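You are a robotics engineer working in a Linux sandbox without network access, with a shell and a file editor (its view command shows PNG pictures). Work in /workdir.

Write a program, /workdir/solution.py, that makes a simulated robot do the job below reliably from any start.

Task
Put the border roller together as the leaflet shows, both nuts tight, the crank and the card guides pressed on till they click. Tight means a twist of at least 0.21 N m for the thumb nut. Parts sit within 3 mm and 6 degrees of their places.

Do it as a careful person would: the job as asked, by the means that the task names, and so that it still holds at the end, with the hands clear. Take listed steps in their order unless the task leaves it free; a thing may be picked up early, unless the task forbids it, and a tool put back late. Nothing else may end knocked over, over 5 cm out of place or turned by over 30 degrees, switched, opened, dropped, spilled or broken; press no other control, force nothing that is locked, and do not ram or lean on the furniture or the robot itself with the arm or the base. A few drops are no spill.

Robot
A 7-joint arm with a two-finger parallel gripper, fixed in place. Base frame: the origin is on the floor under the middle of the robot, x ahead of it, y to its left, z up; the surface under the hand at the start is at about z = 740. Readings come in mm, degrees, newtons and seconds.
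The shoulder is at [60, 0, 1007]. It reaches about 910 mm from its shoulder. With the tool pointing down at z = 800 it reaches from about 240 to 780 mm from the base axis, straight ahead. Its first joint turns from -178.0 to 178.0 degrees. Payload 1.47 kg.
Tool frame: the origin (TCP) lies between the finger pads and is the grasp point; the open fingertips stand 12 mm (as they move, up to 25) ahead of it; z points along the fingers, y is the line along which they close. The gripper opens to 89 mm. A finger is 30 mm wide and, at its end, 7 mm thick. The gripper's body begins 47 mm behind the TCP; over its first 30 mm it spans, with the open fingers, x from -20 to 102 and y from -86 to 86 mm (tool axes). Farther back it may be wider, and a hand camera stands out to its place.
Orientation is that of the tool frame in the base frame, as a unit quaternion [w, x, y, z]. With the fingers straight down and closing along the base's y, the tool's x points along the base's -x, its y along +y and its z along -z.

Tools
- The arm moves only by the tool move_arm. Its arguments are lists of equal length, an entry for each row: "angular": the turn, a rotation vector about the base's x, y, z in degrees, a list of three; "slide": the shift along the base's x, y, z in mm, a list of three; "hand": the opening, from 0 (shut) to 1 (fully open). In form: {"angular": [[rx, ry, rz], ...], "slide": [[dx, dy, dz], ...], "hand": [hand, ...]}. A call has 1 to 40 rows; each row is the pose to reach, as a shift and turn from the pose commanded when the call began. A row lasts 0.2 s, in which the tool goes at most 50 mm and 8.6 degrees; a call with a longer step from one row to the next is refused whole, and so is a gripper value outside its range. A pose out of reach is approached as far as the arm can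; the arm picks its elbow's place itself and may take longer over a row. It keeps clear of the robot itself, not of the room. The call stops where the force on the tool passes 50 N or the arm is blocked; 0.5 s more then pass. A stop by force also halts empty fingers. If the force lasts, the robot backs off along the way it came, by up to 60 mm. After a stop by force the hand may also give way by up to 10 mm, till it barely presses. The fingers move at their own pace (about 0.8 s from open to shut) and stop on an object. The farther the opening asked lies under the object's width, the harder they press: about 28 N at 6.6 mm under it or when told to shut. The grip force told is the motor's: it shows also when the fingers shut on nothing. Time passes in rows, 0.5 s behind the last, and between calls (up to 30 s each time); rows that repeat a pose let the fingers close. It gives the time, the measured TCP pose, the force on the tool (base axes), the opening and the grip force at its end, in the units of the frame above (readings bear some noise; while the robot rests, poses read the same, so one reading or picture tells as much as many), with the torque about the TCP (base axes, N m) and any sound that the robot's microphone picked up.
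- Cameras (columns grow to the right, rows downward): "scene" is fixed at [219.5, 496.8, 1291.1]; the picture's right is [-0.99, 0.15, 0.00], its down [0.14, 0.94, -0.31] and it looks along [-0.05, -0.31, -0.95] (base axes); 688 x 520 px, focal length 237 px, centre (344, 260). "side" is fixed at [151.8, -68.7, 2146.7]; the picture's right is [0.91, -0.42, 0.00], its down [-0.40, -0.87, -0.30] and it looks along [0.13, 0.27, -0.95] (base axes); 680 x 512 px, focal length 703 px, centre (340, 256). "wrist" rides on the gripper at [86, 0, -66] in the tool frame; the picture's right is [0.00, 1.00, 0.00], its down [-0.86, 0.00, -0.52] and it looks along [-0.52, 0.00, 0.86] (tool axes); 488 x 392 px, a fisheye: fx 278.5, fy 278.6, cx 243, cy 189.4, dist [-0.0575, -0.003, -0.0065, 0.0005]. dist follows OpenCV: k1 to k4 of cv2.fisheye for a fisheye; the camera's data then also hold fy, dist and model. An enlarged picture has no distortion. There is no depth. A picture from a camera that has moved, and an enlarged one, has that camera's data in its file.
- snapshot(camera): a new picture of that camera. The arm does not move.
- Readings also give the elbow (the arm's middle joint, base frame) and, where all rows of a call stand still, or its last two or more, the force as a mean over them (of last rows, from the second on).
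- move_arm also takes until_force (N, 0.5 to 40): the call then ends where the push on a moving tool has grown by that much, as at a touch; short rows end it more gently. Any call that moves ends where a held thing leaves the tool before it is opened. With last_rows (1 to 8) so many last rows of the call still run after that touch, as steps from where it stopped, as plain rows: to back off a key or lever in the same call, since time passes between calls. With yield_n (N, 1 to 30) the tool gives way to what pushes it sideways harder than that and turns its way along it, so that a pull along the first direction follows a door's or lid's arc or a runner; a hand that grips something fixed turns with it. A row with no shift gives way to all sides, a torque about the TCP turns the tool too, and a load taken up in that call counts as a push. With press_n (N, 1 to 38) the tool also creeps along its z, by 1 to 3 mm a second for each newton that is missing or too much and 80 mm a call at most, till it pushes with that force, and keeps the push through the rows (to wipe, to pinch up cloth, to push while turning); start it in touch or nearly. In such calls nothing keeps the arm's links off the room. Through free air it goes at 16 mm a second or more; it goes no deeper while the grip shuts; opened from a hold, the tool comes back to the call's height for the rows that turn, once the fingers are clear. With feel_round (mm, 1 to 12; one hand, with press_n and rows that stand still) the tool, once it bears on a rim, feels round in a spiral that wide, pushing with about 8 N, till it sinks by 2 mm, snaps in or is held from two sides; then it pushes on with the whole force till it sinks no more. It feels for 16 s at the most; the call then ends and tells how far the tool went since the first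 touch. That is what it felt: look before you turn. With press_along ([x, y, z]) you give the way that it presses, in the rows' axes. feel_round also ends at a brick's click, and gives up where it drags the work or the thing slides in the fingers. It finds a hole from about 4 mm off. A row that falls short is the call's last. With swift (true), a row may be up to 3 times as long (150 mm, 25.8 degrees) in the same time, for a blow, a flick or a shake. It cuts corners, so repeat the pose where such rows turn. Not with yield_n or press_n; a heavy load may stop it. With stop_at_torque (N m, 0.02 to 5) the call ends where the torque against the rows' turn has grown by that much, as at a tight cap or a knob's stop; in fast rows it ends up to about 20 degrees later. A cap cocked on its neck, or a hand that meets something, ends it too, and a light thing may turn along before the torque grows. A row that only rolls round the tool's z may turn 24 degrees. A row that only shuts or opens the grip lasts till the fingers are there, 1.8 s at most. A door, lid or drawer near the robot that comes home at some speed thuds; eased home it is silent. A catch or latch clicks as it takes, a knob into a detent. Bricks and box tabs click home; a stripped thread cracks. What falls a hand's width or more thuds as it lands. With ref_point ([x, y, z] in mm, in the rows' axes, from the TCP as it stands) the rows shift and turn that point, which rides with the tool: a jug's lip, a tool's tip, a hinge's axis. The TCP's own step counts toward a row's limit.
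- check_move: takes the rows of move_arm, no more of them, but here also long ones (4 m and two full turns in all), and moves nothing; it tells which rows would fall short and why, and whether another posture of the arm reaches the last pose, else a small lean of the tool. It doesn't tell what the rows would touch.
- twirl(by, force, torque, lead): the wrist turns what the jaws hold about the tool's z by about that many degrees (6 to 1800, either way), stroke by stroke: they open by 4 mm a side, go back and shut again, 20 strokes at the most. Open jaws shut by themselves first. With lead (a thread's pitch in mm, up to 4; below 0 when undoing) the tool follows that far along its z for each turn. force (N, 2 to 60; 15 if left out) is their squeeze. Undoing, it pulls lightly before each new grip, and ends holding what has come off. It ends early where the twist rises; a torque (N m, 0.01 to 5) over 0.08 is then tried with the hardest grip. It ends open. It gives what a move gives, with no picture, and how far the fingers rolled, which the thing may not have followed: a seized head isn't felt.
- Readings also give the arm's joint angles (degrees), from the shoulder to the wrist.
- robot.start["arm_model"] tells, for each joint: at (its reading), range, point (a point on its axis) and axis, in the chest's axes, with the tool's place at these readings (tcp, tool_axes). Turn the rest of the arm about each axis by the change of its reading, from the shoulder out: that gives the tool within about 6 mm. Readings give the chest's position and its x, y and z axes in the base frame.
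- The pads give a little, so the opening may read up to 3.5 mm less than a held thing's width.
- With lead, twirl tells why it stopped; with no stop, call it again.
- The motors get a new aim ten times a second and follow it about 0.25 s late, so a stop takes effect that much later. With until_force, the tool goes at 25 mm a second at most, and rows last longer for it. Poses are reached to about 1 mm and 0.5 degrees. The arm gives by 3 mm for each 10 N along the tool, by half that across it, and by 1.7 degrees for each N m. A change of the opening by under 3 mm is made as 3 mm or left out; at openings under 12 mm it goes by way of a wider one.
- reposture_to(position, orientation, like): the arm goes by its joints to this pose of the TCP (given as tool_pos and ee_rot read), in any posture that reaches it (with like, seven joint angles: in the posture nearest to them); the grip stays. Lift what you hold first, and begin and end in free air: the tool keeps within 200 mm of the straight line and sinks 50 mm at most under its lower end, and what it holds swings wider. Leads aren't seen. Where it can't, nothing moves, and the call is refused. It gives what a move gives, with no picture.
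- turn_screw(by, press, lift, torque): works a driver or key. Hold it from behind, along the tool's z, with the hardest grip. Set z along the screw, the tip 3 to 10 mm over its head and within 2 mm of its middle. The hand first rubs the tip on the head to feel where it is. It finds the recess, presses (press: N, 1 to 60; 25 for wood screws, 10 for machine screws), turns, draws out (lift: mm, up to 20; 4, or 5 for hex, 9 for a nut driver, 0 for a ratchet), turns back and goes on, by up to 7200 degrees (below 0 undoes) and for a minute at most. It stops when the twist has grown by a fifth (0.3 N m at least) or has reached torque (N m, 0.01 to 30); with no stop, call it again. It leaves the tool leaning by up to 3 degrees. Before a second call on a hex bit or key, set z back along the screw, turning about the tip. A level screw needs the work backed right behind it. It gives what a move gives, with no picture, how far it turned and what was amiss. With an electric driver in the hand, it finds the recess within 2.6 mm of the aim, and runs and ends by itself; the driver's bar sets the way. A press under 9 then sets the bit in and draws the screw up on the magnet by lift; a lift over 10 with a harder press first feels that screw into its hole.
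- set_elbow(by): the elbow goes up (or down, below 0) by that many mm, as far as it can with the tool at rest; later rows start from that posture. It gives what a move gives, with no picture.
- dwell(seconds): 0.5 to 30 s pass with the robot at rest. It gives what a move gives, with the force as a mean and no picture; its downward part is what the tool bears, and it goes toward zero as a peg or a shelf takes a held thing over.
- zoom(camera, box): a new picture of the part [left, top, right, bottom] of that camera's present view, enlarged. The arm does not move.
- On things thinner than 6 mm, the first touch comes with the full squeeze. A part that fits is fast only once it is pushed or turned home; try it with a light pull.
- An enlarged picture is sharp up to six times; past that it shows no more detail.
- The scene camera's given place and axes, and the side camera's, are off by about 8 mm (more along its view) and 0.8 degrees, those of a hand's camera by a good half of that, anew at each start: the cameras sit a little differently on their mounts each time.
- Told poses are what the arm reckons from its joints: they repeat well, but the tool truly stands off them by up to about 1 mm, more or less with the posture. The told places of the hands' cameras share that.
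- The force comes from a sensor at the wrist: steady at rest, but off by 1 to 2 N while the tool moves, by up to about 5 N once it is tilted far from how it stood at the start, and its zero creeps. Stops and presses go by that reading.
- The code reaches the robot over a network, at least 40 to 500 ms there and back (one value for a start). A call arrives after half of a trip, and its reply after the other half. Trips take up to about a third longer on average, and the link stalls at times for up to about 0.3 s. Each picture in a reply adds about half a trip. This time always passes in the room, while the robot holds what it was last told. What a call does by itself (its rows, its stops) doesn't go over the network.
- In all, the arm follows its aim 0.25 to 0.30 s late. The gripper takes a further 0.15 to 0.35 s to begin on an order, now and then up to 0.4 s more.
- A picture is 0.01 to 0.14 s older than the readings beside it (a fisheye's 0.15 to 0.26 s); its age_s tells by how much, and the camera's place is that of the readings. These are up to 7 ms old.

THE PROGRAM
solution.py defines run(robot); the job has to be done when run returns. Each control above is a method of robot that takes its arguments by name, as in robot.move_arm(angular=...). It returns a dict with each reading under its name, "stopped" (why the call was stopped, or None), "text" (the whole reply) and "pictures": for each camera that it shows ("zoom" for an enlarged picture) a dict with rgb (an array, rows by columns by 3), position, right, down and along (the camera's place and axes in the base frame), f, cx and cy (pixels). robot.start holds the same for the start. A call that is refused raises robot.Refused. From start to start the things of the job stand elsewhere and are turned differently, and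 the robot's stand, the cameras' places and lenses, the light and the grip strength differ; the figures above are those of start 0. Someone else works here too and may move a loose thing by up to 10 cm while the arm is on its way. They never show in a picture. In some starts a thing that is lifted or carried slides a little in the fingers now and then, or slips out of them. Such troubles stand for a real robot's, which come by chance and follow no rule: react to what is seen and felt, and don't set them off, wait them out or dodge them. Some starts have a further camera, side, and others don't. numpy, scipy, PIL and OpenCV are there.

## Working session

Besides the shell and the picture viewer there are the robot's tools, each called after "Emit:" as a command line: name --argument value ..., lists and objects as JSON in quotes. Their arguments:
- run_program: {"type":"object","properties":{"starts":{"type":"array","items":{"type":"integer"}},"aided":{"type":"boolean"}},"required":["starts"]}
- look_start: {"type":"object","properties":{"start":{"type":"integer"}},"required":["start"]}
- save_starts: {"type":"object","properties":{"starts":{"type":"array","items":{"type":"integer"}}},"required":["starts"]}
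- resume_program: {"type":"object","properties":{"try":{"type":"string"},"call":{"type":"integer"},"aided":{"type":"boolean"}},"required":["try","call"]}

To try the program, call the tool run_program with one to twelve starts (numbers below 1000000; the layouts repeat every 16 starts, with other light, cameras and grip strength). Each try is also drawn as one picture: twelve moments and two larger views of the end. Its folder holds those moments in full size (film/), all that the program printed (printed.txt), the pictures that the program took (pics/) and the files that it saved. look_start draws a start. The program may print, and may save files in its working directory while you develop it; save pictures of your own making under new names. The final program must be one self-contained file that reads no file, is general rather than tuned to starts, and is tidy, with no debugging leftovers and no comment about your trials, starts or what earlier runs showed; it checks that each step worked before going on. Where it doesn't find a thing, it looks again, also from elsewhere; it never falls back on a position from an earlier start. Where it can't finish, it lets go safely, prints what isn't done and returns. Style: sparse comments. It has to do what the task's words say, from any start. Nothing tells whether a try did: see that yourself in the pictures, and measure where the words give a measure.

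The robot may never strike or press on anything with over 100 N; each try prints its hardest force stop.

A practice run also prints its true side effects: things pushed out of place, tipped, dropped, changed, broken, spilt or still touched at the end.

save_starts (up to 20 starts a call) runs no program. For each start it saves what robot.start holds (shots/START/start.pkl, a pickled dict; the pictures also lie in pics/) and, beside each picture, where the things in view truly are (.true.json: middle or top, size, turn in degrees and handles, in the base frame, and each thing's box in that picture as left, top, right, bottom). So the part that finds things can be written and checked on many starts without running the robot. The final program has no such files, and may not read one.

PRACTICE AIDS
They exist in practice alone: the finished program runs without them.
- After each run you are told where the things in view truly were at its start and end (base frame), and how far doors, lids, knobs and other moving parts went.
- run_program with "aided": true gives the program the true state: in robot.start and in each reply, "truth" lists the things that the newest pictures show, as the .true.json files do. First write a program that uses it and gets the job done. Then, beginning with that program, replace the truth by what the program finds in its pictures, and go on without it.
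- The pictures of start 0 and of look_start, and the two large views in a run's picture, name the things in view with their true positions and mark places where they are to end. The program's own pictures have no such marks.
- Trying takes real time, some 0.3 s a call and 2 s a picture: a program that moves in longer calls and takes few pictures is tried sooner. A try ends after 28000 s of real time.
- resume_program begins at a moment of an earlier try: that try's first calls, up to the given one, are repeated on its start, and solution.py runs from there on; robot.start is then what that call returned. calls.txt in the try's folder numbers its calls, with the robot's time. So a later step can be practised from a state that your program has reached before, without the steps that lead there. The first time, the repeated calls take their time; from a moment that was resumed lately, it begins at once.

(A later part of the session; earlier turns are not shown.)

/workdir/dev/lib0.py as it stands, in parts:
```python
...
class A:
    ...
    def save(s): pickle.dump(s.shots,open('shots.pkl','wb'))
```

Emit:
run_program --starts '[225,226,227,228,229,230,231,232,233,234,235,236]' --aided false

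```text
start 225: the program ran to its end; ended at 1355 s after 630 calls; force stops 0; side effects: none; picture: runs/053_start225/film.png
truly, at the start (base frame, mm): roller base middle [376.0, 348.0, 798.0], turned -45.0 degrees; bearing block middle [271.0, 442.0, 759.0], turned -80.0 degrees; bearing block middle [140.0, 609.0, 759.0], turned 59.0 degrees; bearing block middle [67.0, 413.0, 759.0], turned -156.0 degrees; bearing block middle [190.0, 421.0, 759.0], turned -128.0 degrees; pressure pad middle [314.0, 168.0, 750.0], turned -69.0 degrees; pressure pad middle [492.0, 78.0, 750.0], turned 138.0 degrees; plain roller middle [520.0, 138.0, 766.0], turned 45.0 degrees; dotted roller middle [568.0, 175.0, 766.0], turned 45.0 degrees; feed table middle [253.0, 269.0, 766.0], turned 107.0 degrees; exit table middle [53.0, 552.0, 763.0], turned 135.0 degrees; top bridge middle [259.0, 606.0, 752.0], turned -28.0 degrees; card guide middle [611.0, 306.0, 753.0], turned 123.0 degrees; card guide middle [367.0, 467.0, 753.0], turned -69.0 degrees; thumb nut middle [465.0, 22.0, 755.0], turned 161.0 degrees; thumb nut middle [588.0, -19.0, 749.0], turned 74.0 degrees
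truly, at the end (base frame, mm): roller base middle [375.0, 347.0, 798.0], turned -45.0 degrees; bearing block middle [336.0, 386.0, 777.0], turned -45.0 degrees; bearing block middle [414.0, 309.0, 804.0], turned 136.0 degrees; bearing block middle [337.0, 386.0, 804.0], turned -44.0 degrees; bearing block middle [414.0, 309.0, 777.0], turned 136.0 degrees; pressure pad middle [336.0, 386.0, 821.0], turned 137.0 degrees; pressure pad middle [415.0, 309.0, 821.0], turned 135.0 degrees; plain roller middle [376.0, 348.0, 785.0], turned 45.0 degrees; dotted roller middle [381.0, 342.0, 811.0], turned -135.0 degrees; feed table middle [337.0, 309.0, 777.0], turned -45.0 degrees; exit table middle [413.0, 386.0, 777.0], turned -45.0 degrees; top bridge middle [376.0, 348.0, 831.0], turned -45.0 degrees; card guide middle [354.0, 292.0, 803.0], turned -55.0 degrees; card guide middle [320.0, 326.0, 803.0], turned 27.0 degrees; thumb nut middle [324.0, 374.0, 846.0], turned -57.0 degrees; thumb nut middle [426.0, 321.0, 846.0], turned 81.0 degrees
The border roller is assembled.

start 226: the program ran to its end; ended at 1425 s after 588 calls; force stops 0; side effects: none; picture: runs/053_start226/film.png
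truly, at the start (base frame, mm): roller base middle [433.0, 336.0, 798.0], turned 134.0 degrees; bearing block middle [397.0, 525.0, 759.0], turned -98.0 degrees; bearing block middle [72.0, 589.0, 758.0], turned 70.0 degrees; bearing block middle [125.0, 426.0, 759.0], turned 148.0 degrees; bearing block middle [116.0, 519.0, 759.0], turned 35.0 degrees; pressure pad middle [415.0, 166.0, 750.0], turned -50.0 degrees; pressure pad middle [692.0, 112.0, 750.0], turned -79.0 degrees; plain roller middle [544.0, 156.0, 766.0], turned 46.0 degrees; dotted roller middle [592.0, 193.0, 766.0], turned 46.0 degrees; feed table middle [245.0, 380.0, 766.0], turned 135.0 degrees; exit table middle [237.0, 533.0, 766.0], turned -29.0 degrees; top bridge middle [278.0, 656.0, 752.0], turned -97.0 degrees; card guide middle [321.0, 363.0, 753.0], turned 112.0 degrees; card guide middle [367.0, 570.0, 753.0], turned -13.0 degrees; thumb nut middle [711.0, 248.0, 755.0], turned -38.0 degrees; thumb nut middle [566.0, -17.0, 755.0], turned -34.0 degrees
truly, at the end (base frame, mm): roller base middle [431.0, 336.0, 798.0], turned 134.0 degrees; bearing block middle [393.0, 376.0, 777.0], turned -46.0 degrees; bearing block middle [470.0, 297.0, 804.0], turned 134.0 degrees; bearing block middle [393.0, 376.0, 804.0], turned -46.0 degrees; bearing block middle [470.0, 297.0, 777.0], turned -46.0 degrees; pressure pad middle [470.0, 297.0, 821.0], turned -46.0 degrees; pressure pad middle [393.0, 375.0, 821.0], turned 135.0 degrees; plain roller middle [432.0, 337.0, 785.0], turned -136.0 degrees; dotted roller middle [426.0, 342.0, 811.0], turned -135.0 degrees; feed table middle [470.0, 374.0, 777.0], turned -46.0 degrees; exit table middle [393.0, 298.0, 777.0], turned 134.0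 degrees; top bridge middle [431.0, 336.0, 831.0], turned 134.0 degrees; card guide middle [487.0, 356.0, 803.0], turned 23.0 degrees; card guide middle [454.0, 391.0, 803.0], turned 109.0 degrees; thumb nut middle [482.0, 308.0, 846.0], turned 147.0 degrees; thumb nut middle [381.0, 363.0, 846.0], turned 72.0 degrees
With the top bridge: the part slipped out of the fingers.
The border roller is assembled.

start 227: the program ran to its end; ended at 1262 s after 574 calls; force stops 0; side effects: none; picture: runs/053_start227/film.png
truly, at the start (base frame, mm): roller base middle [399.0, 380.0, 798.0], turned -47.0 degrees; bearing block middle [476.0, 271.0, 759.0], turned -150.0 degrees; bearing block middle [235.0, 682.0, 759.0], turned -85.0 degrees; bearing block middle [42.0, 541.0, 759.0], turned 104.0 degrees; bearing block middle [221.0, 597.0, 759.0], turned 176.0 degrees; pressure pad middle [339.0, 214.0, 750.0], turned -15.0 degrees; pressure pad middle [526.0, -13.0, 750.0], turned -178.0 degrees; plain roller middle [534.0, 165.0, 766.0], turned 43.0 degrees; dotted roller middle [584.0, 199.0, 766.0], turned 43.0 degrees; feed table middle [269.0, 478.0, 766.0], turned -47.0 degrees; exit table middle [137.0, 640.0, 763.0], turned 126.0 degrees; top bridge middle [331.0, 566.0, 752.0], turned -122.0 degrees; card guide middle [385.0, 517.0, 753.0], turned -5.0 degrees; card guide middle [606.0, 340.0, 753.0], turned 151.0 degrees; thumb nut middle [701.0, 165.0, 755.0], turned -46.0 degrees; thumb nut middle [665.0, 211.0, 755.0], turned 132.0 degrees
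truly, at the end (base frame, mm): roller base middle [399.0, 380.0, 798.0], turned -47.0 degrees; bearing block middle [436.0, 340.0, 804.0], turned -48.0 degrees; bearing block middle [363.0, 421.0, 777.0], turned 133.0 degrees; bearing block middle [362.0, 421.0, 804.0], turned 132.0 degrees; bearing block middle [437.0, 340.0, 777.0], turned -47.0 degrees; pressure pad middle [362.0, 421.0, 821.0], turned -47.0 degrees; pressure pad middle [437.0, 340.0, 821.0], turned 132.0 degrees; plain roller middle [400.0, 380.0, 785.0], turned -138.0 degrees; dotted roller middle [405.0, 375.0, 811.0], turned 42.0 degrees; feed table middle [359.0, 344.0, 777.0], turned -47.0 degrees; exit table middle [439.0, 417.0, 777.0], turned 132.0 degrees; top bridge middle [400.0, 380.0, 831.0], turned -48.0 degrees; card guide middle [343.0, 361.0, 803.0], turned 30.0 degrees; card guide middle [375.0, 326.0, 803.0], turned 41.0 degrees; thumb nut middle [449.0, 351.0, 846.0], turned 80.0 degrees; thumb nut middle [349.0, 409.0, 846.0], turned -30.0 degrees
The border roller is assembled.

start 228: the program ran to its end; ended at 1452 s after 678 calls; force stops 0; side effects: none; picture: runs/053_start228/film.png
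truly, at the start (base frame, mm): roller base middle [514.0, 330.0, 798.0], turned -47.0 degrees; bearing block middle [498.0, 165.0, 759.0], turned -134.0 degrees; bearing block middle [218.0, 554.0, 759.0], turned -145.0 degrees; bearing block middle [269.0, 433.0, 759.0], turned 113.0 degrees; bearing block middle [187.0, 483.0, 759.0], turned 57.0 degrees; pressure pad middle [711.0, 307.0, 750.0], turned 18.0 degrees; pressure pad middle [607.0, 60.0, 750.0], turned -173.0 degrees; plain roller middle [651.0, 116.0, 766.0], turned 43.0 degrees; dotted roller middle [701.0, 151.0, 766.0], turned 43.0 degrees; feed table middle [404.0, 410.0, 766.0], turned -146.0 degrees; exit table middle [341.0, 487.0, 766.0], turned 66.0 degrees; top bridge middle [431.0, 621.0, 752.0], turned -143.0 degrees; card guide middle [516.0, 467.0, 753.0], turned -73.0 degrees; card guide middle [452.0, 216.0, 753.0], turned 141.0 degrees; thumb nut middle [828.0, 183.0, 755.0], turned 64.0 degrees; thumb nut middle [627.0, -3.0, 755.0], turned -104.0 degrees
truly, at the end (base frame, mm): roller base middle [514.0, 330.0, 798.0], turned -47.0 degrees; bearing block middle [477.0, 371.0, 804.0], turned 133.0 degrees; bearing block middle [552.0, 290.0, 777.0], turned -47.0 degrees; bearing block middle [477.0, 371.0, 777.0], turned -47.0 degrees; bearing block middle [552.0, 291.0, 804.0], turned 133.0 degrees; pressure pad middle [552.0, 291.0, 821.0], turned 133.0 degrees; pressure pad middle [477.0, 370.0, 821.0], turned 133.0 degrees; plain roller middle [515.0, 330.0, 785.0], turned 43.0 degrees; dotted roller middle [520.0, 325.0, 811.0], turned 43.0 degrees; feed table middle [475.0, 294.0, 777.0], turned 133.0 degrees; exit table middle [554.0, 367.0, 777.0], turned -47.0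 degrees; top bridge middle [514.0, 331.0, 831.0], turned 133.0 degrees; card guide middle [459.0, 311.0, 803.0], turned 177.0 degrees; card guide middle [491.0, 276.0, 803.0], turned 23.0 degrees; thumb nut middle [464.0, 359.0, 846.0], turned 168.0 degrees; thumb nut middle [564.0, 302.0, 846.0], turned -139.0 degrees
The border roller is assembled.

start 229: the program ran to its end; ended at 1282 s after 591 calls; force stops 0; side effects: none; picture: runs/053_start229/film.png
truly, at the start (base frame, mm): roller base middle [472.0, 302.0, 798.0], turned -44.0 degrees; bearing block middle [530.0, 193.0, 759.0], turned 161.0 degrees; bearing block middle [205.0, 363.0, 759.0], turned -54.0 degrees; bearing block middle [388.0, 596.0, 759.0], turned 79.0 degrees; bearing block middle [195.0, 452.0, 759.0], turned -165.0 degrees; pressure pad middle [533.0, 104.0, 750.0], turned -168.0 degrees; pressure pad middle [747.0, 129.0, 750.0], turned 53.0 degrees; plain roller middle [620.0, 95.0, 766.0], turned 46.0 degrees; dotted roller middle [667.0, 132.0, 766.0], turned 46.0 degrees; feed table middle [393.0, 446.0, 766.0], turned -128.0 degrees; exit table middle [79.0, 458.0, 763.0], turned 59.0 degrees; top bridge middle [189.0, 550.0, 752.0], turned -42.0 degrees; card guide middle [305.0, 279.0, 753.0], turned 11.0 degrees; card guide middle [467.0, 484.0, 753.0], turned -132.0 degrees; thumb nut middle [551.0, 9.0, 755.0], turned -38.0 degrees; thumb nut middle [672.0, -61.0, 755.0], turned 147.0 degrees
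truly, at the end (base frame, mm): roller base middle [472.0, 302.0, 798.0], turned -44.0 degrees; bearing block middle [512.0, 264.0, 804.0], turned -44.0 degrees; bearing block middle [512.0, 265.0, 777.0], turned -44.0 degrees; bearing block middle [433.0, 341.0, 804.0], turned 136.0 degrees; bearing block middle [433.0, 341.0, 777.0], turned 136.0 degrees; pressure pad middle [433.0, 341.0, 821.0], turned 136.0 degrees; pressure pad middle [511.0, 264.0, 821.0], turned -44.0 degrees; plain roller middle [473.0, 303.0, 785.0], turned -134.0 degrees; dotted roller middle [478.0, 297.0, 811.0], turned -134.0 degrees; feed table middle [435.0, 264.0, 777.0], turned 136.0 degrees; exit table middle [510.0, 341.0, 777.0], turned -44.0 degrees; top bridge middle [473.0, 303.0, 831.0], turned 136.0 degrees; card guide middle [418.0, 280.0, 803.0], turned 28.0 degrees; card guide middle [452.0, 247.0, 803.0], turned 28.0 degrees; thumb nut middle [524.0, 276.0, 846.0], turned -115.0 degrees; thumb nut middle [421.0, 329.0, 846.0], turned 72.0 degrees
The border roller is assembled.

start 230: the program ran to its end; ended at 1322 s after 578 calls; force stops 0; side effects: none; picture: runs/053_start230/film.png
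truly, at the start (base frame, mm): roller base middle [408.0, -111.0, 798.0], turned -24.0 degrees; bearing block middle [348.0, 86.0, 759.0], turned -9.0 degrees; bearing block middle [435.0, 179.0, 759.0], turned 67.0 degrees; bearing block middle [274.0, 167.0, 759.0], turned -63.0 degrees; bearing block middle [347.0, 164.0, 759.0], turned -169.0 degrees; pressure pad middle [371.0, 21.0, 750.0], turned 95.0 degrees; pressure pad middle [425.0, -439.0, 750.0], turned -83.0 degrees; plain roller middle [392.0, -322.0, 766.0], turned 1.0 degrees; dotted roller middle [452.0, -330.0, 766.0], turned 1.0 degrees; feed table middle [436.0, 78.0, 766.0], turned -87.0 degrees; exit table middle [399.0, 283.0, 766.0], turned -20.0 degrees; top bridge middle [511.0, 170.0, 752.0], turned 84.0 degrees; card guide middle [582.0, -140.0, 753.0], turned 9.0 degrees; card guide middle [517.0, 38.0, 753.0], turned 17.0 degrees; thumb nut middle [307.0, -298.0, 755.0], turned -172.0 degrees; thumb nut middle [479.0, -465.0, 755.0], turned -90.0 degrees
truly, at the end (base frame, mm): roller base middle [408.0, -111.0, 798.0], turned -24.0 degrees; bearing block middle [358.0, -89.0, 777.0], turned -24.0 degrees; bearing block middle [459.0, -134.0, 777.0], turned -24.0 degrees; bearing block middle [458.0, -133.0, 804.0], turned 156.0 degrees; bearing block middle [358.0, -88.0, 804.0], turned 155.0 degrees; pressure pad middle [358.0, -89.0, 821.0], turned -25.0 degrees; pressure pad middle [458.0, -134.0, 821.0], turned -24.0 degrees; plain roller middle [408.0, -111.0, 785.0], turned -114.0 degrees; dotted roller middle [415.0, -114.0, 811.0], turned -114.0 degrees; feed table middle [386.0, -160.0, 777.0], turned 156.0 degrees; exit table middle [431.0, -62.0, 777.0], turned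 156.0 degrees; top bridge middle [409.0, -111.0, 831.0], turned -24.0 degrees; card guide middle [365.0, -150.0, 803.0], turned -36.0 degrees; card guide middle [408.0, -170.0, 803.0], turned -35.0 degrees; thumb nut middle [465.0, -118.0, 846.0], turned 16.0 degrees; thumb nut middle [351.0, -104.0, 846.0], turned -103.0 degrees
With the card guide: the place for laying the part down is taken.
The border roller is assembled.

start 231: the program ran to its end; ended at 1369 s after 596 calls; force stops 0; side effects: none; picture: runs/053_start231/film.png
truly, at the start (base frame, mm): roller base middle [434.0, 183.0, 798.0], turned 9.0 degrees; bearing block middle [270.0, 246.0, 759.0], turned -45.0 degrees; bearing block middle [388.0, 397.0, 759.0], turned 23.0 degrees; bearing block middle [244.0, 378.0, 759.0], turned -138.0 degrees; bearing block middle [129.0, 365.0, 759.0], turned -125.0 degrees; pressure pad middle [517.0, 39.0, 750.0], turned 84.0 degrees; pressure pad middle [771.0, 55.0, 750.0], turned 156.0 degrees; plain roller middle [615.0, 26.0, 766.0], turned 45.0 degrees; dotted roller middle [663.0, 63.0, 766.0], turned 45.0 degrees; feed table middle [333.0, 325.0, 766.0], turned -45.0 degrees; exit table middle [145.0, 457.0, 763.0], turned 7.0 degrees; top bridge middle [290.0, 517.0, 752.0], turned 65.0 degrees; card guide middle [686.0, 225.0, 753.0], turned -148.0 degrees; card guide middle [540.0, 273.0, 753.0], turned -3.0 degrees; thumb nut middle [614.0, -164.0, 755.0], turned 103.0 degrees; thumb nut middle [672.0, -122.0, 755.0], turned 123.0 degrees
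truly, at the end (base frame, mm): roller base middle [434.0, 183.0, 798.0], turned 9.0 degrees; bearing block middle [380.0, 174.0, 804.0], turned -172.0 degrees; bearing block middle [380.0, 174.0, 777.0], turned 9.0 degrees; bearing block middle [488.0, 192.0, 804.0], turned -171.0 degrees; bearing block middle [488.0, 192.0, 777.0], turned -171.0 degrees; pressure pad middle [380.0, 174.0, 821.0], turned -171.0 degrees; pressure pad middle [488.0, 192.0, 821.0], turned -171.0 degrees; plain roller middle [435.0, 183.0, 785.0], turned 99.0 degrees; dotted roller middle [442.0, 184.0, 811.0], turned -80.0 degrees; feed table middle [443.0, 130.0, 777.0], turned 9.0 degrees; exit table middle [425.0, 236.0, 777.0], turned 9.0 degrees; top bridge middle [434.0, 183.0, 831.0], turned 9.0 degrees; card guide middle [467.0, 134.0, 803.0], turned 20.0 degrees; card guide middle [419.0, 126.0, 803.0], turned 17.0 degrees; thumb nut middle [486.0, 209.0, 846.0], turned -57.0 degrees; thumb nut middle [382.0, 157.0, 846.0], turned 174.0 degrees
With the card guide: the card guide does not go into its place.
With the card guide: the part slipped out of the fingers.
The border roller is assembled.

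start 232: the program ran to its end; ended at 1204 s after 556 calls; force stops 0; side effects: none; picture: runs/053_start232/film.png
truly, at the start (base frame, mm): roller base middle [506.0, 274.0, 798.0], turned -43.0 degrees; bearing block middle [404.0, 160.0, 759.0], turned -43.0 degrees; bearing block middle [122.0, 393.0, 759.0], turned -61.0 degrees; bearing block middle [326.0, 564.0, 759.0], turned 72.0 degrees; bearing block middle [206.0, 305.0, 759.0], turned 44.0 degrees; pressure pad middle [555.0, 90.0, 750.0], turned 41.0 degrees; pressure pad middle [742.0, -25.0, 750.0], turned -167.0 degrees; plain roller middle [657.0, 70.0, 766.0], turned 47.0 degrees; dotted roller middle [705.0, 108.0, 766.0], turned 47.0 degrees; feed table middle [352.0, 228.0, 766.0], turned -32.0 degrees; exit table middle [227.0, 393.0, 766.0], turned 70.0 degrees; top bridge middle [397.0, 486.0, 752.0], turned -43.0 degrees; card guide middle [486.0, 145.0, 753.0], turned 110.0 degrees; card guide middle [399.0, 383.0, 753.0], turned 126.0 degrees; thumb nut middle [674.0, -93.0, 755.0], turned 72.0 degrees; thumb nut middle [823.0, 141.0, 755.0], turned 106.0 degrees
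truly, at the end (base frame, mm): roller base middle [506.0, 274.0, 798.0], turned -43.0 degrees; bearing block middle [467.0, 311.0, 804.0], turned 137.0 degrees; bearing block middle [547.0, 237.0, 804.0], turned 137.0 degrees; bearing block middle [466.0, 312.0, 777.0], turned 137.0 degrees; bearing block middle [546.0, 237.0, 777.0], turned 137.0 degrees; pressure pad middle [466.0, 312.0, 821.0], turned 136.0 degrees; pressure pad middle [547.0, 236.0, 821.0], turned 136.0 degrees; plain roller middle [507.0, 274.0, 785.0], turned -133.0 degrees; dotted roller middle [512.0, 268.0, 811.0], turned -133.0 degrees; feed table middle [469.0, 234.0, 777.0], turned -43.0 degrees; exit table middle [543.0, 313.0, 777.0], turned 137.0 degrees; top bridge middle [506.0, 274.0, 831.0], turned -43.0 degrees; card guide middle [452.0, 251.0, 803.0], turned 11.0 degrees; card guide middle [487.0, 218.0, 803.0], turned 7.0 degrees; thumb nut middle [558.0, 249.0, 846.0], turned -77.0 degrees; thumb nut middle [454.0, 299.0, 846.0], turned -22.0 degrees
The border roller is assembled.

start 233: the program ran to its end; ended at 1570 s after 646 calls; force stops 0; side effects: none; picture: runs/053_start233/film.png
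truly, at the start (base frame, mm): roller base middle [430.0, 327.0, 798.0], turned -46.0 degrees; bearing block middle [243.0, 286.0, 759.0], turned -98.0 degrees; bearing block middle [145.0, 448.0, 759.0], turned 111.0 degrees; bearing block middle [193.0, 612.0, 759.0], turned -89.0 degrees; bearing block middle [75.0, 431.0, 759.0], turned 70.0 degrees; pressure pad middle [402.0, 121.0, 750.0], turned -83.0 degrees; pressure pad middle [628.0, 8.0, 750.0], turned -152.0 degrees; plain roller middle [570.0, 115.0, 766.0], turned 44.0 degrees; dotted roller middle [619.0, 150.0, 766.0], turned 44.0 degrees; feed table middle [320.0, 222.0, 766.0], turned 137.0 degrees; exit table middle [128.0, 554.0, 763.0], turned 160.0 degrees; top bridge middle [255.0, 411.0, 752.0], turned -13.0 degrees; card guide middle [649.0, 318.0, 753.0], turned -49.0 degrees; card guide middle [640.0, 264.0, 753.0], turned 58.0 degrees; thumb nut middle [570.0, 37.0, 755.0], turned -2.0 degrees; thumb nut middle [743.0, 114.0, 755.0], turned 107.0 degrees
truly, at the end (base frame, mm): roller base middle [431.0, 327.0, 798.0], turned -46.0 degrees; bearing block middle [393.0, 367.0, 777.0], turned -46.0 degrees; bearing block middle [393.0, 367.0, 804.0], turned 134.0 degrees; bearing block middle [469.0, 287.0, 804.0], turned 133.0 degrees; bearing block middle [469.0, 288.0, 777.0], turned 134.0 degrees; pressure pad middle [468.0, 287.0, 821.0], turned -46.0 degrees; plain roller middle [431.0, 327.0, 785.0], turned 44.0 degrees; dotted roller middle [436.0, 321.0, 811.0], turned 44.0 degrees; feed table middle [392.0, 290.0, 777.0], turned -46.0 degrees; exit table middle [470.0, 364.0, 777.0], turned -47.0 degrees; top bridge middle [431.0, 327.0, 831.0], turned -46.0 degrees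; card guide middle [375.0, 307.0, 803.0], turned 25.0 degrees; card guide middle [408.0, 272.0, 803.0], turned 0.0 degrees; thumb nut middle [481.0, 299.0, 846.0], turned -18.0 degrees; thumb nut middle [380.0, 355.0, 846.0], turned -13.0 degrees; roller crank middle [509.0, 273.0, 811.0], turned 44.0 degrees
With the bearing block: the place for laying the part down is taken.
With the bearing block: the place for laying the part down is taken.
The border roller is assembled.

start 234: the program ran to its end; ended at 1791 s after 792 calls; force stops 0; side effects: none; picture: runs/053_start234/film.png
truly, at the start (base frame, mm): roller base middle [451.0, 383.0, 798.0], turned -46.0 degrees; bearing block middle [407.0, 243.0, 759.0], turned -166.0 degrees; bearing block middle [164.0, 434.0, 759.0], turned -28.0 degrees; bearing block middle [220.0, 666.0, 759.0], turned -20.0 degrees; bearing block middle [115.0, 538.0, 759.0], turned 32.0 degrees; pressure pad middle [290.0, 349.0, 750.0], turned -151.0 degrees; pressure pad middle [655.0, 13.0, 747.0], turned -48.0 degrees; plain roller middle [593.0, 172.0, 766.0], turned 44.0 degrees; dotted roller middle [642.0, 208.0, 766.0], turned 44.0 degrees; feed table middle [343.0, 465.0, 766.0], turned 76.0 degrees; exit table middle [298.0, 545.0, 766.0], turned -125.0 degrees; top bridge middle [369.0, 697.0, 752.0], turned -63.0 degrees; card guide middle [543.0, 333.0, 753.0], turned 142.0 degrees; card guide middle [459.0, 525.0, 753.0], turned -61.0 degrees; thumb nut middle [579.0, 1.0, 755.0], turned -46.0 degrees; thumb nut middle [754.0, 222.0, 755.0], turned -50.0 degrees
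truly, at the end (base frame, mm): roller base middle [452.0, 383.0, 798.0], turned -46.0 degrees; bearing block middle [413.0, 423.0, 777.0], turned -46.0 degrees; bearing block middle [490.0, 344.0, 777.0], turned -46.0 degrees; bearing block middle [413.0, 423.0, 804.0], turned 134.0 degrees; bearing block middle [490.0, 344.0, 804.0], turned -46.0 degrees; pressure pad middle [413.0, 423.0, 821.0], turned 134.0 degrees; pressure pad middle [490.0, 344.0, 821.0], turned -46.0 degrees; plain roller middle [452.0, 384.0, 785.0], turned -136.0 degrees; dotted roller middle [457.0, 378.0, 811.0], turned 44.0 degrees; feed table middle [413.0, 346.0, 777.0], turned -46.0 degrees; exit table middle [490.0, 421.0, 777.0], turned -46.0 degrees; top bridge middle [452.0, 383.0, 831.0], turned 134.0 degrees; card guide middle [430.0, 328.0, 803.0], turned 67.0 degrees; card guide middle [396.0, 363.0, 803.0], turned 3.0 degrees; thumb nut middle [401.0, 411.0, 846.0], turned -130.0 degrees; thumb nut middle [502.0, 356.0, 846.0], turned 117.0 degrees
With the thumb nut: the part slipped out of the fingers.
The border roller is assembled.

start 235: the program ran to its end; ended at 1224 s after 566 calls; force stops 0; side effects: none; picture: runs/053_start235/film.png
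truly, at the start (base frame, mm): roller base middle [437.0, 256.0, 798.0], turned 139.0 degrees; bearing block middle [423.0, 401.0, 759.0], turned 166.0 degrees; bearing block middle [162.0, 555.0, 759.0], turned 120.0 degrees; bearing block middle [123.0, 472.0, 759.0], turned -4.0 degrees; bearing block middle [292.0, 466.0, 759.0], turned 128.0 degrees; pressure pad middle [516.0, 185.0, 750.0], turned 153.0 degrees; pressure pad middle [761.0, 174.0, 750.0], turned 60.0 degrees; plain roller middle [585.0, 111.0, 766.0], turned 45.0 degrees; dotted roller middle [633.0, 147.0, 766.0], turned 45.0 degrees; feed table middle [336.0, 356.0, 766.0], turned 20.0 degrees; exit table middle [239.0, 502.0, 766.0], turned 72.0 degrees; top bridge middle [340.0, 537.0, 752.0], turned -45.0 degrees; card guide middle [330.0, 438.0, 753.0], turned 28.0 degrees; card guide middle [555.0, 311.0, 753.0], turned -132.0 degrees; thumb nut middle [653.0, 14.0, 755.0], turned 160.0 degrees; thumb nut middle [536.0, -26.0, 755.0], turned 132.0 degrees
truly, at the end (base frame, mm): roller base middle [437.0, 256.0, 798.0], turned 139.0 degrees; bearing block middle [396.0, 292.0, 777.0], turned -41.0 degrees; bearing block middle [395.0, 292.0, 804.0], turned 139.0 degrees; bearing block middle [479.0, 220.0, 804.0], turned 139.0 degrees; bearing block middle [479.0, 220.0, 777.0], turned 139.0 degrees; pressure pad middle [479.0, 220.0, 821.0], turned -41.0 degrees; pressure pad middle [396.0, 291.0, 821.0], turned -41.0 degrees; plain roller middle [437.0, 257.0, 785.0], turned 49.0 degrees; dotted roller middle [432.0, 261.0, 811.0], turned 49.0 degrees; feed table middle [473.0, 297.0, 777.0], turned 139.0 degrees; exit table middle [401.0, 215.0, 777.0], turned -41.0 degrees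; top bridge middle [437.0, 256.0, 831.0], turned 139.0 degrees; card guide middle [454.0, 312.0, 803.0], turned 71.0 degrees; card guide middle [491.0, 281.0, 803.0], turned 49.0 degrees; thumb nut middle [490.0, 233.0, 846.0], turned 104.0 degrees; thumb nut middle [384.0, 279.0, 846.0], turned 121.0 degrees
The border roller is assembled.

start 236: the program ran to its end; ended at 1383 s after 646 calls; force stops 0; side effects: none; picture: runs/053_start236/film.png
truly, at the start (base frame, mm): roller base middle [507.0, 203.0, 798.0], turned -143.0 degrees; bearing block middle [430.0, 82.0, 759.0], turned 59.0 degrees; bearing block middle [276.0, 405.0, 759.0], turned -151.0 degrees; bearing block middle [155.0, 313.0, 759.0], turned -38.0 degrees; bearing block middle [193.0, 432.0, 759.0], turned -141.0 degrees; pressure pad middle [231.0, 223.0, 750.0], turned -160.0 degrees; pressure pad middle [695.0, -109.0, 750.0], turned 179.0 degrees; plain roller middle [611.0, 16.0, 766.0], turned 43.0 degrees; dotted roller middle [661.0, 51.0, 766.0], turned 43.0 degrees; feed table middle [331.0, 317.0, 766.0], turned -126.0 degrees; exit table middle [236.0, 488.0, 766.0], turned 78.0 degrees; top bridge middle [406.0, 456.0, 752.0], turned -6.0 degrees; card guide middle [413.0, 157.0, 753.0], turned 71.0 degrees; card guide middle [339.0, 101.0, 753.0], turned 106.0 degrees; thumb nut middle [714.0, 63.0, 755.0], turned 43.0 degrees; thumb nut middle [771.0, -30.0, 755.0], turned -119.0 degrees
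truly, at the end (base frame, mm): roller base middle [507.0, 203.0, 798.0], turned -143.0 degrees; bearing block middle [464.0, 170.0, 777.0], turned -143.0 degrees; bearing block middle [551.0, 237.0, 804.0], turned -143.0 degrees; bearing block middle [464.0, 170.0, 804.0], turned -143.0 degrees; bearing block middle [551.0, 237.0, 777.0], turned -143.0 degrees; pressure pad middle [551.0, 237.0, 821.0], turned 37.0 degrees; pressure pad middle [463.0, 170.0, 821.0], turned -142.0 degrees; plain roller middle [508.0, 204.0, 785.0], turned 127.0 degrees; dotted roller middle [501.0, 199.0, 811.0], turned -53.0 degrees; feed table middle [474.0, 247.0, 777.0], turned -143.0 degrees; exit table middle [540.0, 161.0, 777.0], turned 37.0 degrees; top bridge middle [507.0, 203.0, 831.0], turned -142.0 degrees; card guide middle [455.0, 232.0, 803.0], turned 23.0 degrees; card guide middle [493.0, 261.0, 803.0], turned 46.0 degrees; thumb nut middle [540.0, 250.0, 846.0], turned 58.0 degrees; thumb nut middle [474.0, 157.0, 846.0], turned 2.0 degrees
With the bearing block: the part slipped out of the fingers.
With the bearing block: the part slipped out of the fingers.
With the bearing block: the part slipped out of the fingers.
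With the bearing block: the part slipped out of the fingers.
The border roller is assembled.
```

View /workdir/runs/053_start233/film.png

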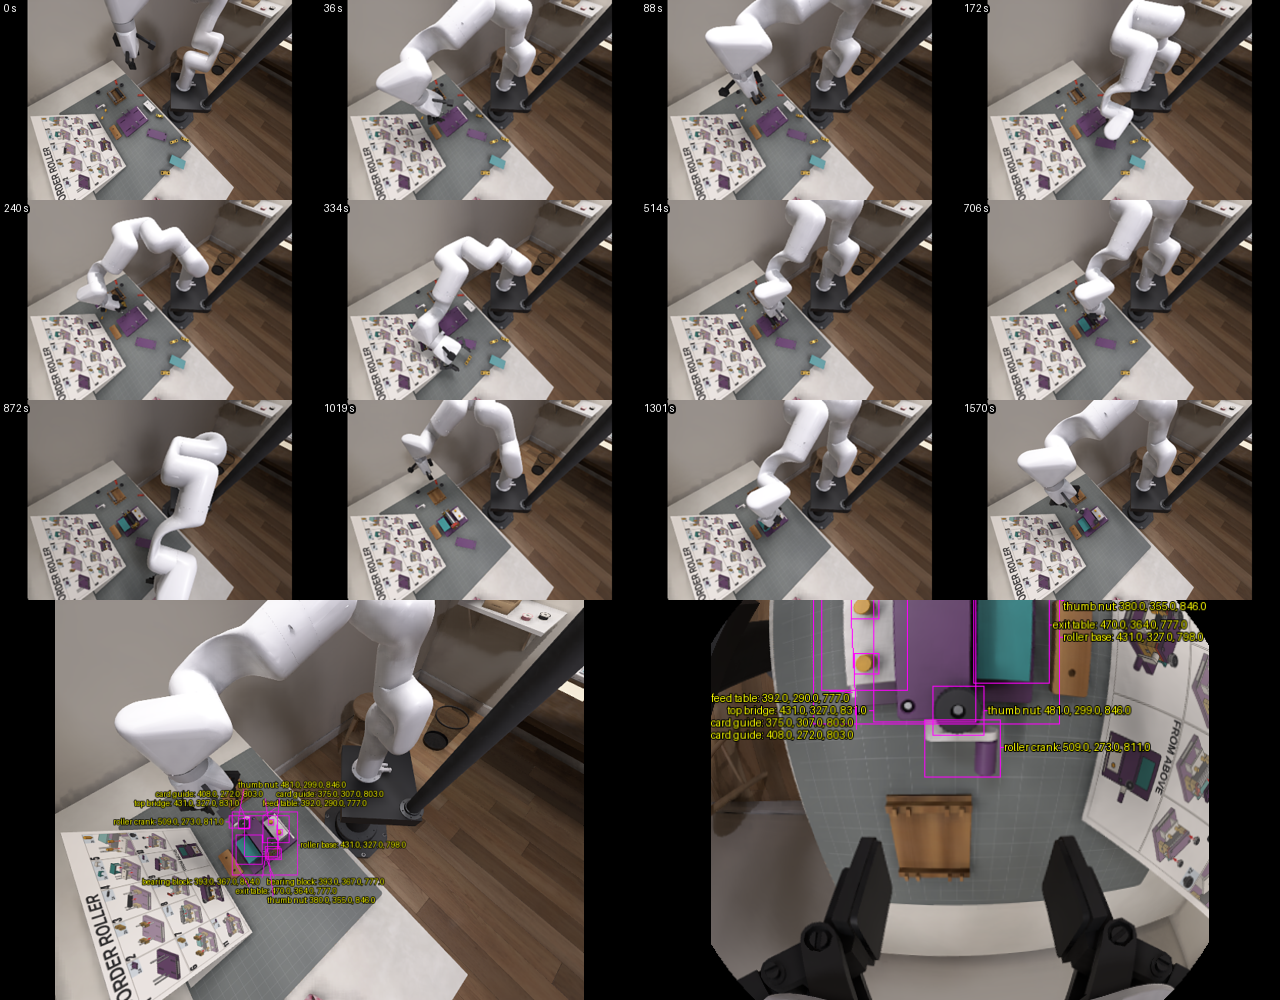

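```bash
cd /workdir/runs; ls 053_start233 053_start233/film; ls 053_start233/pics | tail -8; tail -40 053_start233/calls.txt | cut -c1-260; sed -n 2027,2344p /workdir/solution.py
```

```text
053_start233:
calls.txt
film
film.png
pics
printed.txt
solution.py

053_start233/film:
00_0s.png
01_36s.png
02_88s.png
03_172s.png
04_240s.png
05_334s.png
06_514s.png
07_706s.png
08_872s.png
09_1019s.png
10_1301s.png
11_1570s.png
688_zoom.json
688_zoom.png
697_zoom.json
697_zoom.png
698_zoom.json
698_zoom.png
699_zoom.json
699_zoom.png
607 1339.5 s move_arm
608 1339.9 s zoom
609 1340.6 s zoom
610 1342.2 s move_arm
611 1343.6 s move_arm
612 1345.3 s move_arm
613 1346.6 s move_arm
614 1413.1 s twirl
615 1478.1 s twirl
616 1514.0 s twirl
617 1515.2 s move_arm
618 1517.0 s move_arm
619 1517.3 s zoom
620 1523.1 s zoom
621 1525.7 s move_arm
622 1528.0 s reposture_to
623 1529.5 s move_arm
624 1529.8 s zoom
625 1532.4 s move_arm
626 1535.4 s reposture_to
627 1538.2 s reposture_to
628 1539.6 s move_arm
629 1539.9 s zoom
630 1541.7 s move_arm
631 1543.1 s move_arm
632 1545.3 s move_arm
633 1547.7 s move_arm
634 1550.0 s move_arm
635 1552.0 s reposture_to
636 1553.4 s move_arm
637 1556.6 s move_arm
638 1556.9 s zoom
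639 1559.0 s zoom
640 1559.5 s zoom
641 1561.1 s move_arm
642 1562.9 s move_arm
643 1564.1 s move_arm
644 1565.8 s move_arm
645 1567.6 s move_arm
646 1570.2 s move_arm
# ---------------------------------------------------------------- the job

TWIST, PITCH = 0.28, 1.25


@dataclass
class Step:
    """A part and its pose on the base.

    entry: how far short of that pose it first meets anything.
    proud: how far short of it the part stands before it is pressed or screwed home.
    """
    kind: Kind
    place: np.ndarray
    entry: float
    proud: float = 0.0

    @property
    def way(self):
        return X if self.kind is CRANK else Z

    def poses(self):
        """The poses, all as good as each other, that the fingers can bring the part to."""
        T = shifted(self.place, self.proud * self.way)
        return [T @ turn(X, 90 * side) for side in SIDES] if self.kind is CRANK else self.kind.variants(T)


def on_posts(kind, x, y, z, proud=0.0):
    return Step(kind, pose((x, y, z)), POST_TOP - z - proud, proud)


UPPER, LID, AXLE = DECK + BLOCK, DECK + 2 * BLOCK, NOTCH + 5.7
STEPS = [
    *(on_posts(BLOCKS, i * POST_X, 0, DECK) for i in SIDES),
    Step(PLAIN, pose((0, 0, DECK + AXLE)), 12),
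    *(Step(kind, pose((0, j * 54, DECK - SLOT)), SLOT) for kind, j in ((FEED, -1), (EXIT, 1))),
    *(Step(GUIDES, pose((x, -54, DECK - SLOT + TABLE)), 3, 2.7) for x, _ in GUIDE_HOLES),
    *(on_posts(BLOCKS, i * POST_X, 0, UPPER) for i in SIDES),
    Step(DOTTED, pose((0, 0, UPPER + AXLE)), 12),
    *(on_posts(PADS, i * POST_X, 0, LID) for i in SIDES),
    on_posts(TOP, 0, 0, LID + PAD),
    *(on_posts(NUTS, i * POST_X, i * POST_Y, LID + PAD + BRIDGE, 8) for i in SIDES),
    Step(CRANK, pose((65, 0, UPPER + AXLE), rot(X, -90)), 16)]


class Job(Handler):
    def __init__(self, robot):
        super().__init__(robot)
        self.brought = self.kept = False

    def way(self, step):
        return self.base[:3, :3] @ step.way

    def place_for(self, step, grip, width):
        """The easiest tool pose that mounts the part with this grip, and its cost."""
        obstacles = self.obstacles() if self.held else self.fixed()
        poses = [self.base @ T @ grip for T in step.poses() if (T @ grip)[2, 2] < 0]
        return self.easiest(poses, (0, 15, step.entry + 8, step.entry + 30),
                            lambda T: self.clear(T, width + 7, 0.3, obstacles))

    def play(self, kind):
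        """How a mounted part stands off its place, in the base's axes."""
        place = next(T for mounted, T in self.mounted if mounted is kind)
        T = self.base @ place
        view = self.arm.view_of(apply(T, rect(86, 44, TABLE) if kind is FEED else along_x(rod(13, 40, 81))), 5)
        screens = [screen for screen in self.fixed() + self.in_hand() if screen[0] is not kind.shape]
        found, share = fit([view], kind.shape, T, (1.5, 1.5, 0.2, 0.1, 0.1, 0.7), 2.5, screens)
        return inv(self.base) @ found @ inv(place) if share > 0.4 else np.eye(4)

    def line_up(self, step, goal, aside):
        """Hold the part just short of its goal on the base; returns the tool pose that takes it there."""
        arm, spin = self.arm, step.kind.spin
        for _ in range(3):
            self.check_held()
            if not self.check_base():
                raise Mishap('the base is not where it was')
            play = self.play(FEED) if step.kind is GUIDES else self.play(DOTTED) if step.kind is CRANK else np.eye(4)
            if spin is not None:
                R = (inv(self.base) @ arm.T @ self.held.T)[:3, :3]
                goal = pose(goal[:3, 3], swing(R @ spin, goal[:3, :3] @ spin) @ R)
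            tool, way = self.base @ play @ goal @ inv(self.held.T), self.way(step)
            sight = (tool @ self.held.T)[:3, 3] - apply(tool, arm.mount[:3])
            tool = shifted(tool, aside * unit(sight - way * (sight @ way)))
            hover = shifted(tool, (step.entry + 6) * way)
            far, turned = apart(arm.T, hover)
            if turned > 25 or not self.clear(tool, arm.width, -0.8, self.fixed()):
                raise Mishap(f'the {step.kind.name} sits badly in the fingers')
            arm.settle(hover)
            if far < 4 and turned < 3:
                break
        return tool

    def bring(self, step):
        """Carry the part to just short of its place; returns the pose on the base that it is to take."""
        arm, way = self.arm, self.way(step)
        tool, _ = self.place_for(step, inv(self.held.T), arm.width)
        if tool is None:
            raise Mishap(f'the {step.kind.name} sits badly in the fingers')
        hover = shifted(tool, (step.entry + 8) * way)
        above = max(0, self.floor + POST_TOP + 8 - self.held.kind.bottom(hover @ self.held.T))
        self.travel(shifted(hover, above * Z))
        if above > 1 and arm.feel(-above * Z, 6):
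            raise Mishap('something is in the way')
        return inv(self.base) @ tool @ self.held.T

    def seat(self, step, goal):
        """Slide the part home, feeling for the way in where it catches."""
        arm = self.arm

        def short():
            return (arm.T[:3, 3] - tool[:3, 3]) @ way

        for aside in (0, 1.2, -1.2, 2.4, -2.4):
            tool, way = self.line_up(step, goal, aside), self.way(step)
            arm.feel(-(short() + (1 if step.kind is GUIDES else 3)) * way, 12)
            if short() > 1.2 and step.kind is GUIDES:
                arm.feel(-3 * way, 8, 1.5)
            elif short() > 2:
                arm.rows([arm.T] * 3, press_n=10, feel_round=2.5, press_along=(-way).tolist())
                if 2 < short() < step.entry - 2:
                    arm.feel(-(short() + 3) * way, 12)
            if short() < {GUIDES: 1.2, NUTS: 2, CRANK: 2}.get(step.kind, 3.5):
                if step.kind is CRANK and 'snap' not in arm.sounds and not arm.feel(-6 * way, 18, 1.5):
                    if 'snap' not in arm.sounds:
                        raise Mishap('the crank met no shaft')
                if arm.force @ way > 4:
                    arm.rows([shifted(arm.T, min(0.25 * arm.force @ way, 3) * way)] * 2)
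                return
            arm.line(shifted(arm.T, (step.entry + 8 - short()) * way), 6)
        raise Mishap(f'the {step.kind.name} does not go into its place')

    def press(self, step):
        """Push a guide or the crank home with the shut fingers."""
        arm, way, T = self.arm, self.way(step), self.base @ step.place
        if step.kind is GUIDES:
            poses = [grip_pose(apply(T, 16 * Z), rot(Z, a) @ X, -Z, 0, 0) for a in range(0, 360, 15)]
        else:
            poses = [grip_pose(apply(T, 30 * X), side * way, -Z, 0, 5) for side in SIDES]
        obstacles, back = self.obstacles(), (step.entry + step.proud + 5) * way
        poses = [shifted(P, back) for P in poses]
        start, _ = self.easiest(poses, (0, 40, 80), lambda P: self.clear(P, 0, 4, obstacles))
        if start is None:
            raise Mishap(f'there is no room to press the {step.kind.name}')
        self.travel(shifted(start, 80 * Z))
        arm.jaws(0)
        arm.go(start)
        arm.settle(start)
        for force in (10, 18, 26):
            arm.feel(-((arm.T[:3, 3] - start[:3, 3] + back) @ way + 10) * way, force, 2.5)
            short = (arm.T[:3, 3] - start[:3, 3] + back) @ way
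            if 'snap' in arm.sounds or short < -3:
                break
        arm.line(shifted(arm.T, 10 * way), 5)
        arm.rise(50)
        if 'snap' not in arm.sounds and not -1.5 < short < 1:
            raise Mishap(f'the {step.kind.name} did not click')

    def tighten(self, step):
        """Spin a nut down its post until the twist rises."""
        arm = self.arm
        grip, width = NUTS.grips[0]
        if self.held is None:
            tool, _ = self.place_for(step, grip, width)
            if tool is None:
                raise Mishap('there is no room to turn the thumb nut')
            self.travel(shifted(tool, 30 * Z), width + 12)
            arm.settle(shifted(tool, 30 * Z))
            arm.feel(-33 * Z, 4)
        home = (self.base @ step.place @ grip)[2, 3]
        self.held = arm.gripped = stopped = None
        for _ in range(6):
            stopped = arm.call('twirl', by=1800, force=20, torque=TWIST, lead=PITCH)
            if stopped or arm.T[2, 3] < home - 6:
                break
        arm.opening = arm.width / FULL_WIDTH
        self.let_go(width + 14)
        self.check_base()
        if 'torque asked' not in (stopped or '') or not self.sits(step, near=True, home=True):
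            raise Mishap('the thumb nut is not tight')

    def seen_at(self, step, view, lift):
        """The part's pose and the share of its edges found, sought at a distance short of its place."""
        kind, T = step.kind, self.base @ shifted(step.place, lift * step.way)
        starts = [T @ turn(X, a) for a in range(-90, 91, 15)] if kind is CRANK else [T]
        loose = (1.5, 1.5, 2.5, 3, 3, 3)
        return max((fit([view], kind.shape, P, loose, 3, self.fixed()) for P in starts), key=lambda f: f[1])

    def sits(self, step, near, home=False):
        """Whether the part is seen in its place, or ready to be pressed or screwed home."""
        kind, T = step.kind, self.base @ step.place
        for yaw in ([None] if near else []) + [140, 230, 40]:
            if yaw is not None:
                self.arm.jaws(FULL_WIDTH)
                self.travel(self.vantage(kind.middle(T), 200, self.bearing(T[:3, 3]) + yaw, 55))
            view = self.arm.view_of(apply(T, kind.shape.vertices), 12)
            slack = 0 if home else step.entry - 4 if kind is CRANK else step.proud
            found, share = max((self.seen_at(step, view, lift) for lift in np.arange(0, slack + 2, 4)),
                               key=lambda f: f[1])
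            off = apply(inv(self.base), found[:3, 3]) - step.place[:3, 3]
            off -= step.way * np.clip(off @ step.way, 0, slack)
            colour = self.shows_colour(view, kind, found)
            if kind is DOTTED and stub_contrast([view], found) <= max(1, stub_contrast([view], found @ turn(Z, 180))):
                continue
            outlined = share > (0.58 if kind in (DOTTED, CRANK) else 0.7)
            coloured = colour > (0.24 if kind in (BLOCKS, CRANK) else 0.6)
            straight = kind is CRANK or kind.miss(found, T)[1] < 5 + slack
            if outlined and coloured and straight and np.linalg.norm(off) < 2.5:
                return True
        return False

    def mount(self, step):
        arm, kind, self.brought = self.arm, step.kind, False
        if self.held is None:
            self.fetch(kind, [self.place_for(step, *grip)[1] for grip in kind.grips])
        goal, self.brought = self.bring(step), True
        arm.sounds.clear()
        self.seat(step, goal)
        if kind is not NUTS:
            self.let_go(arm.width + 7)
            if 'snap' not in arm.sounds and not self.sits(step, near=True):
                raise Mishap(f'the {kind.name} is not in its place')

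    def fasten(self, step):
        if step.kind is NUTS:
            self.tighten(step)
        elif step.kind in (GUIDES, CRANK) and 'snap' not in self.arm.sounds:
            self.press(step)

    def get_clear(self, step):
        """Draw back from whatever the hand was at, and see whether it still holds its part."""
        arm = self.arm
        arm.gripped = None
        if self.held:
            width = arm.width
            arm.rows([arm.T] * 4)
            if min(width, arm.width) < self.held_width - min(6, self.held_width / 2):
                self.held = None
                if arm.width > 4:
                    self.set_down()
            elif step.kind is CRANK and reach(arm.T @ self.held.T, self.base @ step.place) < step.entry + 3:
                arm.feel((step.entry + 5) * self.way(step), 10)
        height = self.floor + POST_TOP + 70 - arm.T[2, 3]
        for _ in range(3):
            if height > 0 and arm.feel(height * Z, 15) and self.held:
                self.held = None
                arm.jaws(arm.width + 10)
            height = min(self.floor + POST_TOP + 68 - arm.T[2, 3], height)
        if self.held:
            arm.gripped = arm.width

    def recover(self, step):
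        """Draw back and take stock; returns whether the step's part has come to its place anyhow."""
        arm = self.arm
        where = arm.T[:3, 3]
        self.get_clear(step)
        if not self.held:
            arm.jaws(FULL_WIDTH)
        self.refind_base()
        if self.held:
            self.kept, self.brought = self.brought and not self.kept, False
            if not self.kept:
                self.put_aside()
            return False
        self.lost_at = where
        if self.brought and self.sits(step, near=False):
            return True
        self.look_round(where)
        if np.linalg.norm((where - self.base[:3, 3])[:2]) < 170:
            self.search_near(step.kind, self.base[:3, 3])
        return False

    def do(self, step):
        """One step of the leaflet, taken up again after mishaps."""
        self.arm.sounds.clear()
        self.searches, self.kept = 0, False
        for attempt in range(12):
            try:
                if not (attempt and self.recover(step)):
                    self.mount(step)
                self.fasten(step)
                self.mounted.append((step.kind, step.place))
                return
            except Mishap as mishap:
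                print(f'With the {step.kind.name}: {mishap}.')
        raise Stuck(f'the {step.kind.name} could not be mounted')

    def get_ready(self):
        for attempt in range(4):
            try:
                return self.survey(self.calibrate(attempt))
            except Mishap as mishap:
                print(f'Looking over the bench: {mishap}.')
                self.arm.rise(self.floor + 200 - self.arm.T[2, 3])
        raise Stuck('the bench could not be measured')

    def withdraw(self):
        """Leave the hand empty and well over the bench."""
        arm = self.arm
        if self.held:
            try:
                self.get_clear(STEPS[len(self.mounted)])
                if self.held:
                    self.put_aside()
            except Mishap:
                self.set_down()
        arm.rise(self.floor + 220 - arm.T[2, 3])


def run(robot):
    job = Job(robot)
    try:
        job.get_ready()
        for step in STEPS:
            job.do(step)
        print('The border roller is assembled.')
    except Exception as trouble:
        print(f'Stopped: {trouble}. Not done:', ', '.join(step.kind.name for step in STEPS[len(job.mounted):]))
    job.withdraw()
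```

```bash
cd /workdir/runs; python3 - <<'E'
from PIL import Image, ImageDraw
ims=[]
for s in range(225,237):
    im=Image.open(f'053_start{s}/film.png').convert('RGB').crop((700,600,1220,1000))
    ImageDraw.Draw(im).text((4,4),str(s),fill=(255,255,255))
    ims.append(im)
W=Image.new('RGB',(520*3,400*4))
for i,im in enumerate(ims): W.paste(im,(520*(i%3),400*(i//3)))
W.save('/tmp/ends053.png')
E
ls 053_start233/pics | tr '\n' ' ' | cut -c1-1500
```

```text
000_scene.json 000_scene.png 000_side.json 000_side.png 000_wrist.json 000_wrist.png 005_wrist.json 005_wrist.png 009_zoom.json 009_zoom.png 013_zoom.json 013_zoom.png 016_zoom.json 016_zoom.png 023_zoom.json 023_zoom.png 027_zoom.json 027_zoom.png 032_zoom.json 032_zoom.png 045_zoom.json 045_zoom.png 048_zoom.json 048_zoom.png 051_zoom.json 051_zoom.png 054_zoom.json 054_zoom.png 058_zoom.json 058_zoom.png 062_zoom.json 062_zoom.png 066_zoom.json 066_zoom.png 079_zoom.json 079_zoom.png 083_zoom.json 083_zoom.png 087_zoom.json 087_zoom.png 097_zoom.json 097_zoom.png 107_zoom.json 107_zoom.png 110_zoom.json 110_zoom.png 119_zoom.json 119_zoom.png 125_zoom.json 125_zoom.png 136_zoom.json 136_zoom.png 145_zoom.json 145_zoom.png 148_zoom.json 148_zoom.png 158_zoom.json 158_zoom.png 164_zoom.json 164_zoom.png 176_zoom.json 176_zoom.png 188_zoom.json 188_zoom.png 191_zoom.json 191_zoom.png 201_zoom.json 201_zoom.png 202_zoom.json 202_zoom.png 211_zoom.json 211_zoom.png 215_zoom.json 215_zoom.png 219_zoom.json 219_zoom.png 227_zoom.json 227_zoom.png 228_zoom.json 228_zoom.png 235_zoom.json 235_zoom.png 238_zoom.json 238_zoom.png 241_zoom.json 241_zoom.png 253_zoom.json 253_zoom.png 254_zoom.json 254_zoom.png 262_zoom.json 262_zoom.png 268_zoom.json 268_zoom.png 272_zoom.json 272_zoom.png 283_zoom.json 283_zoom.png 284_zoom.json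 284_zoom.png 292_zoom.json 292_zoom.png 298_zoom.json 298_zoom.png 304_zoom.json 304_zoom.png 313_zoom.json 313_zoom.png 314_zoom.json 314_zoom.png 323_zoom.
```

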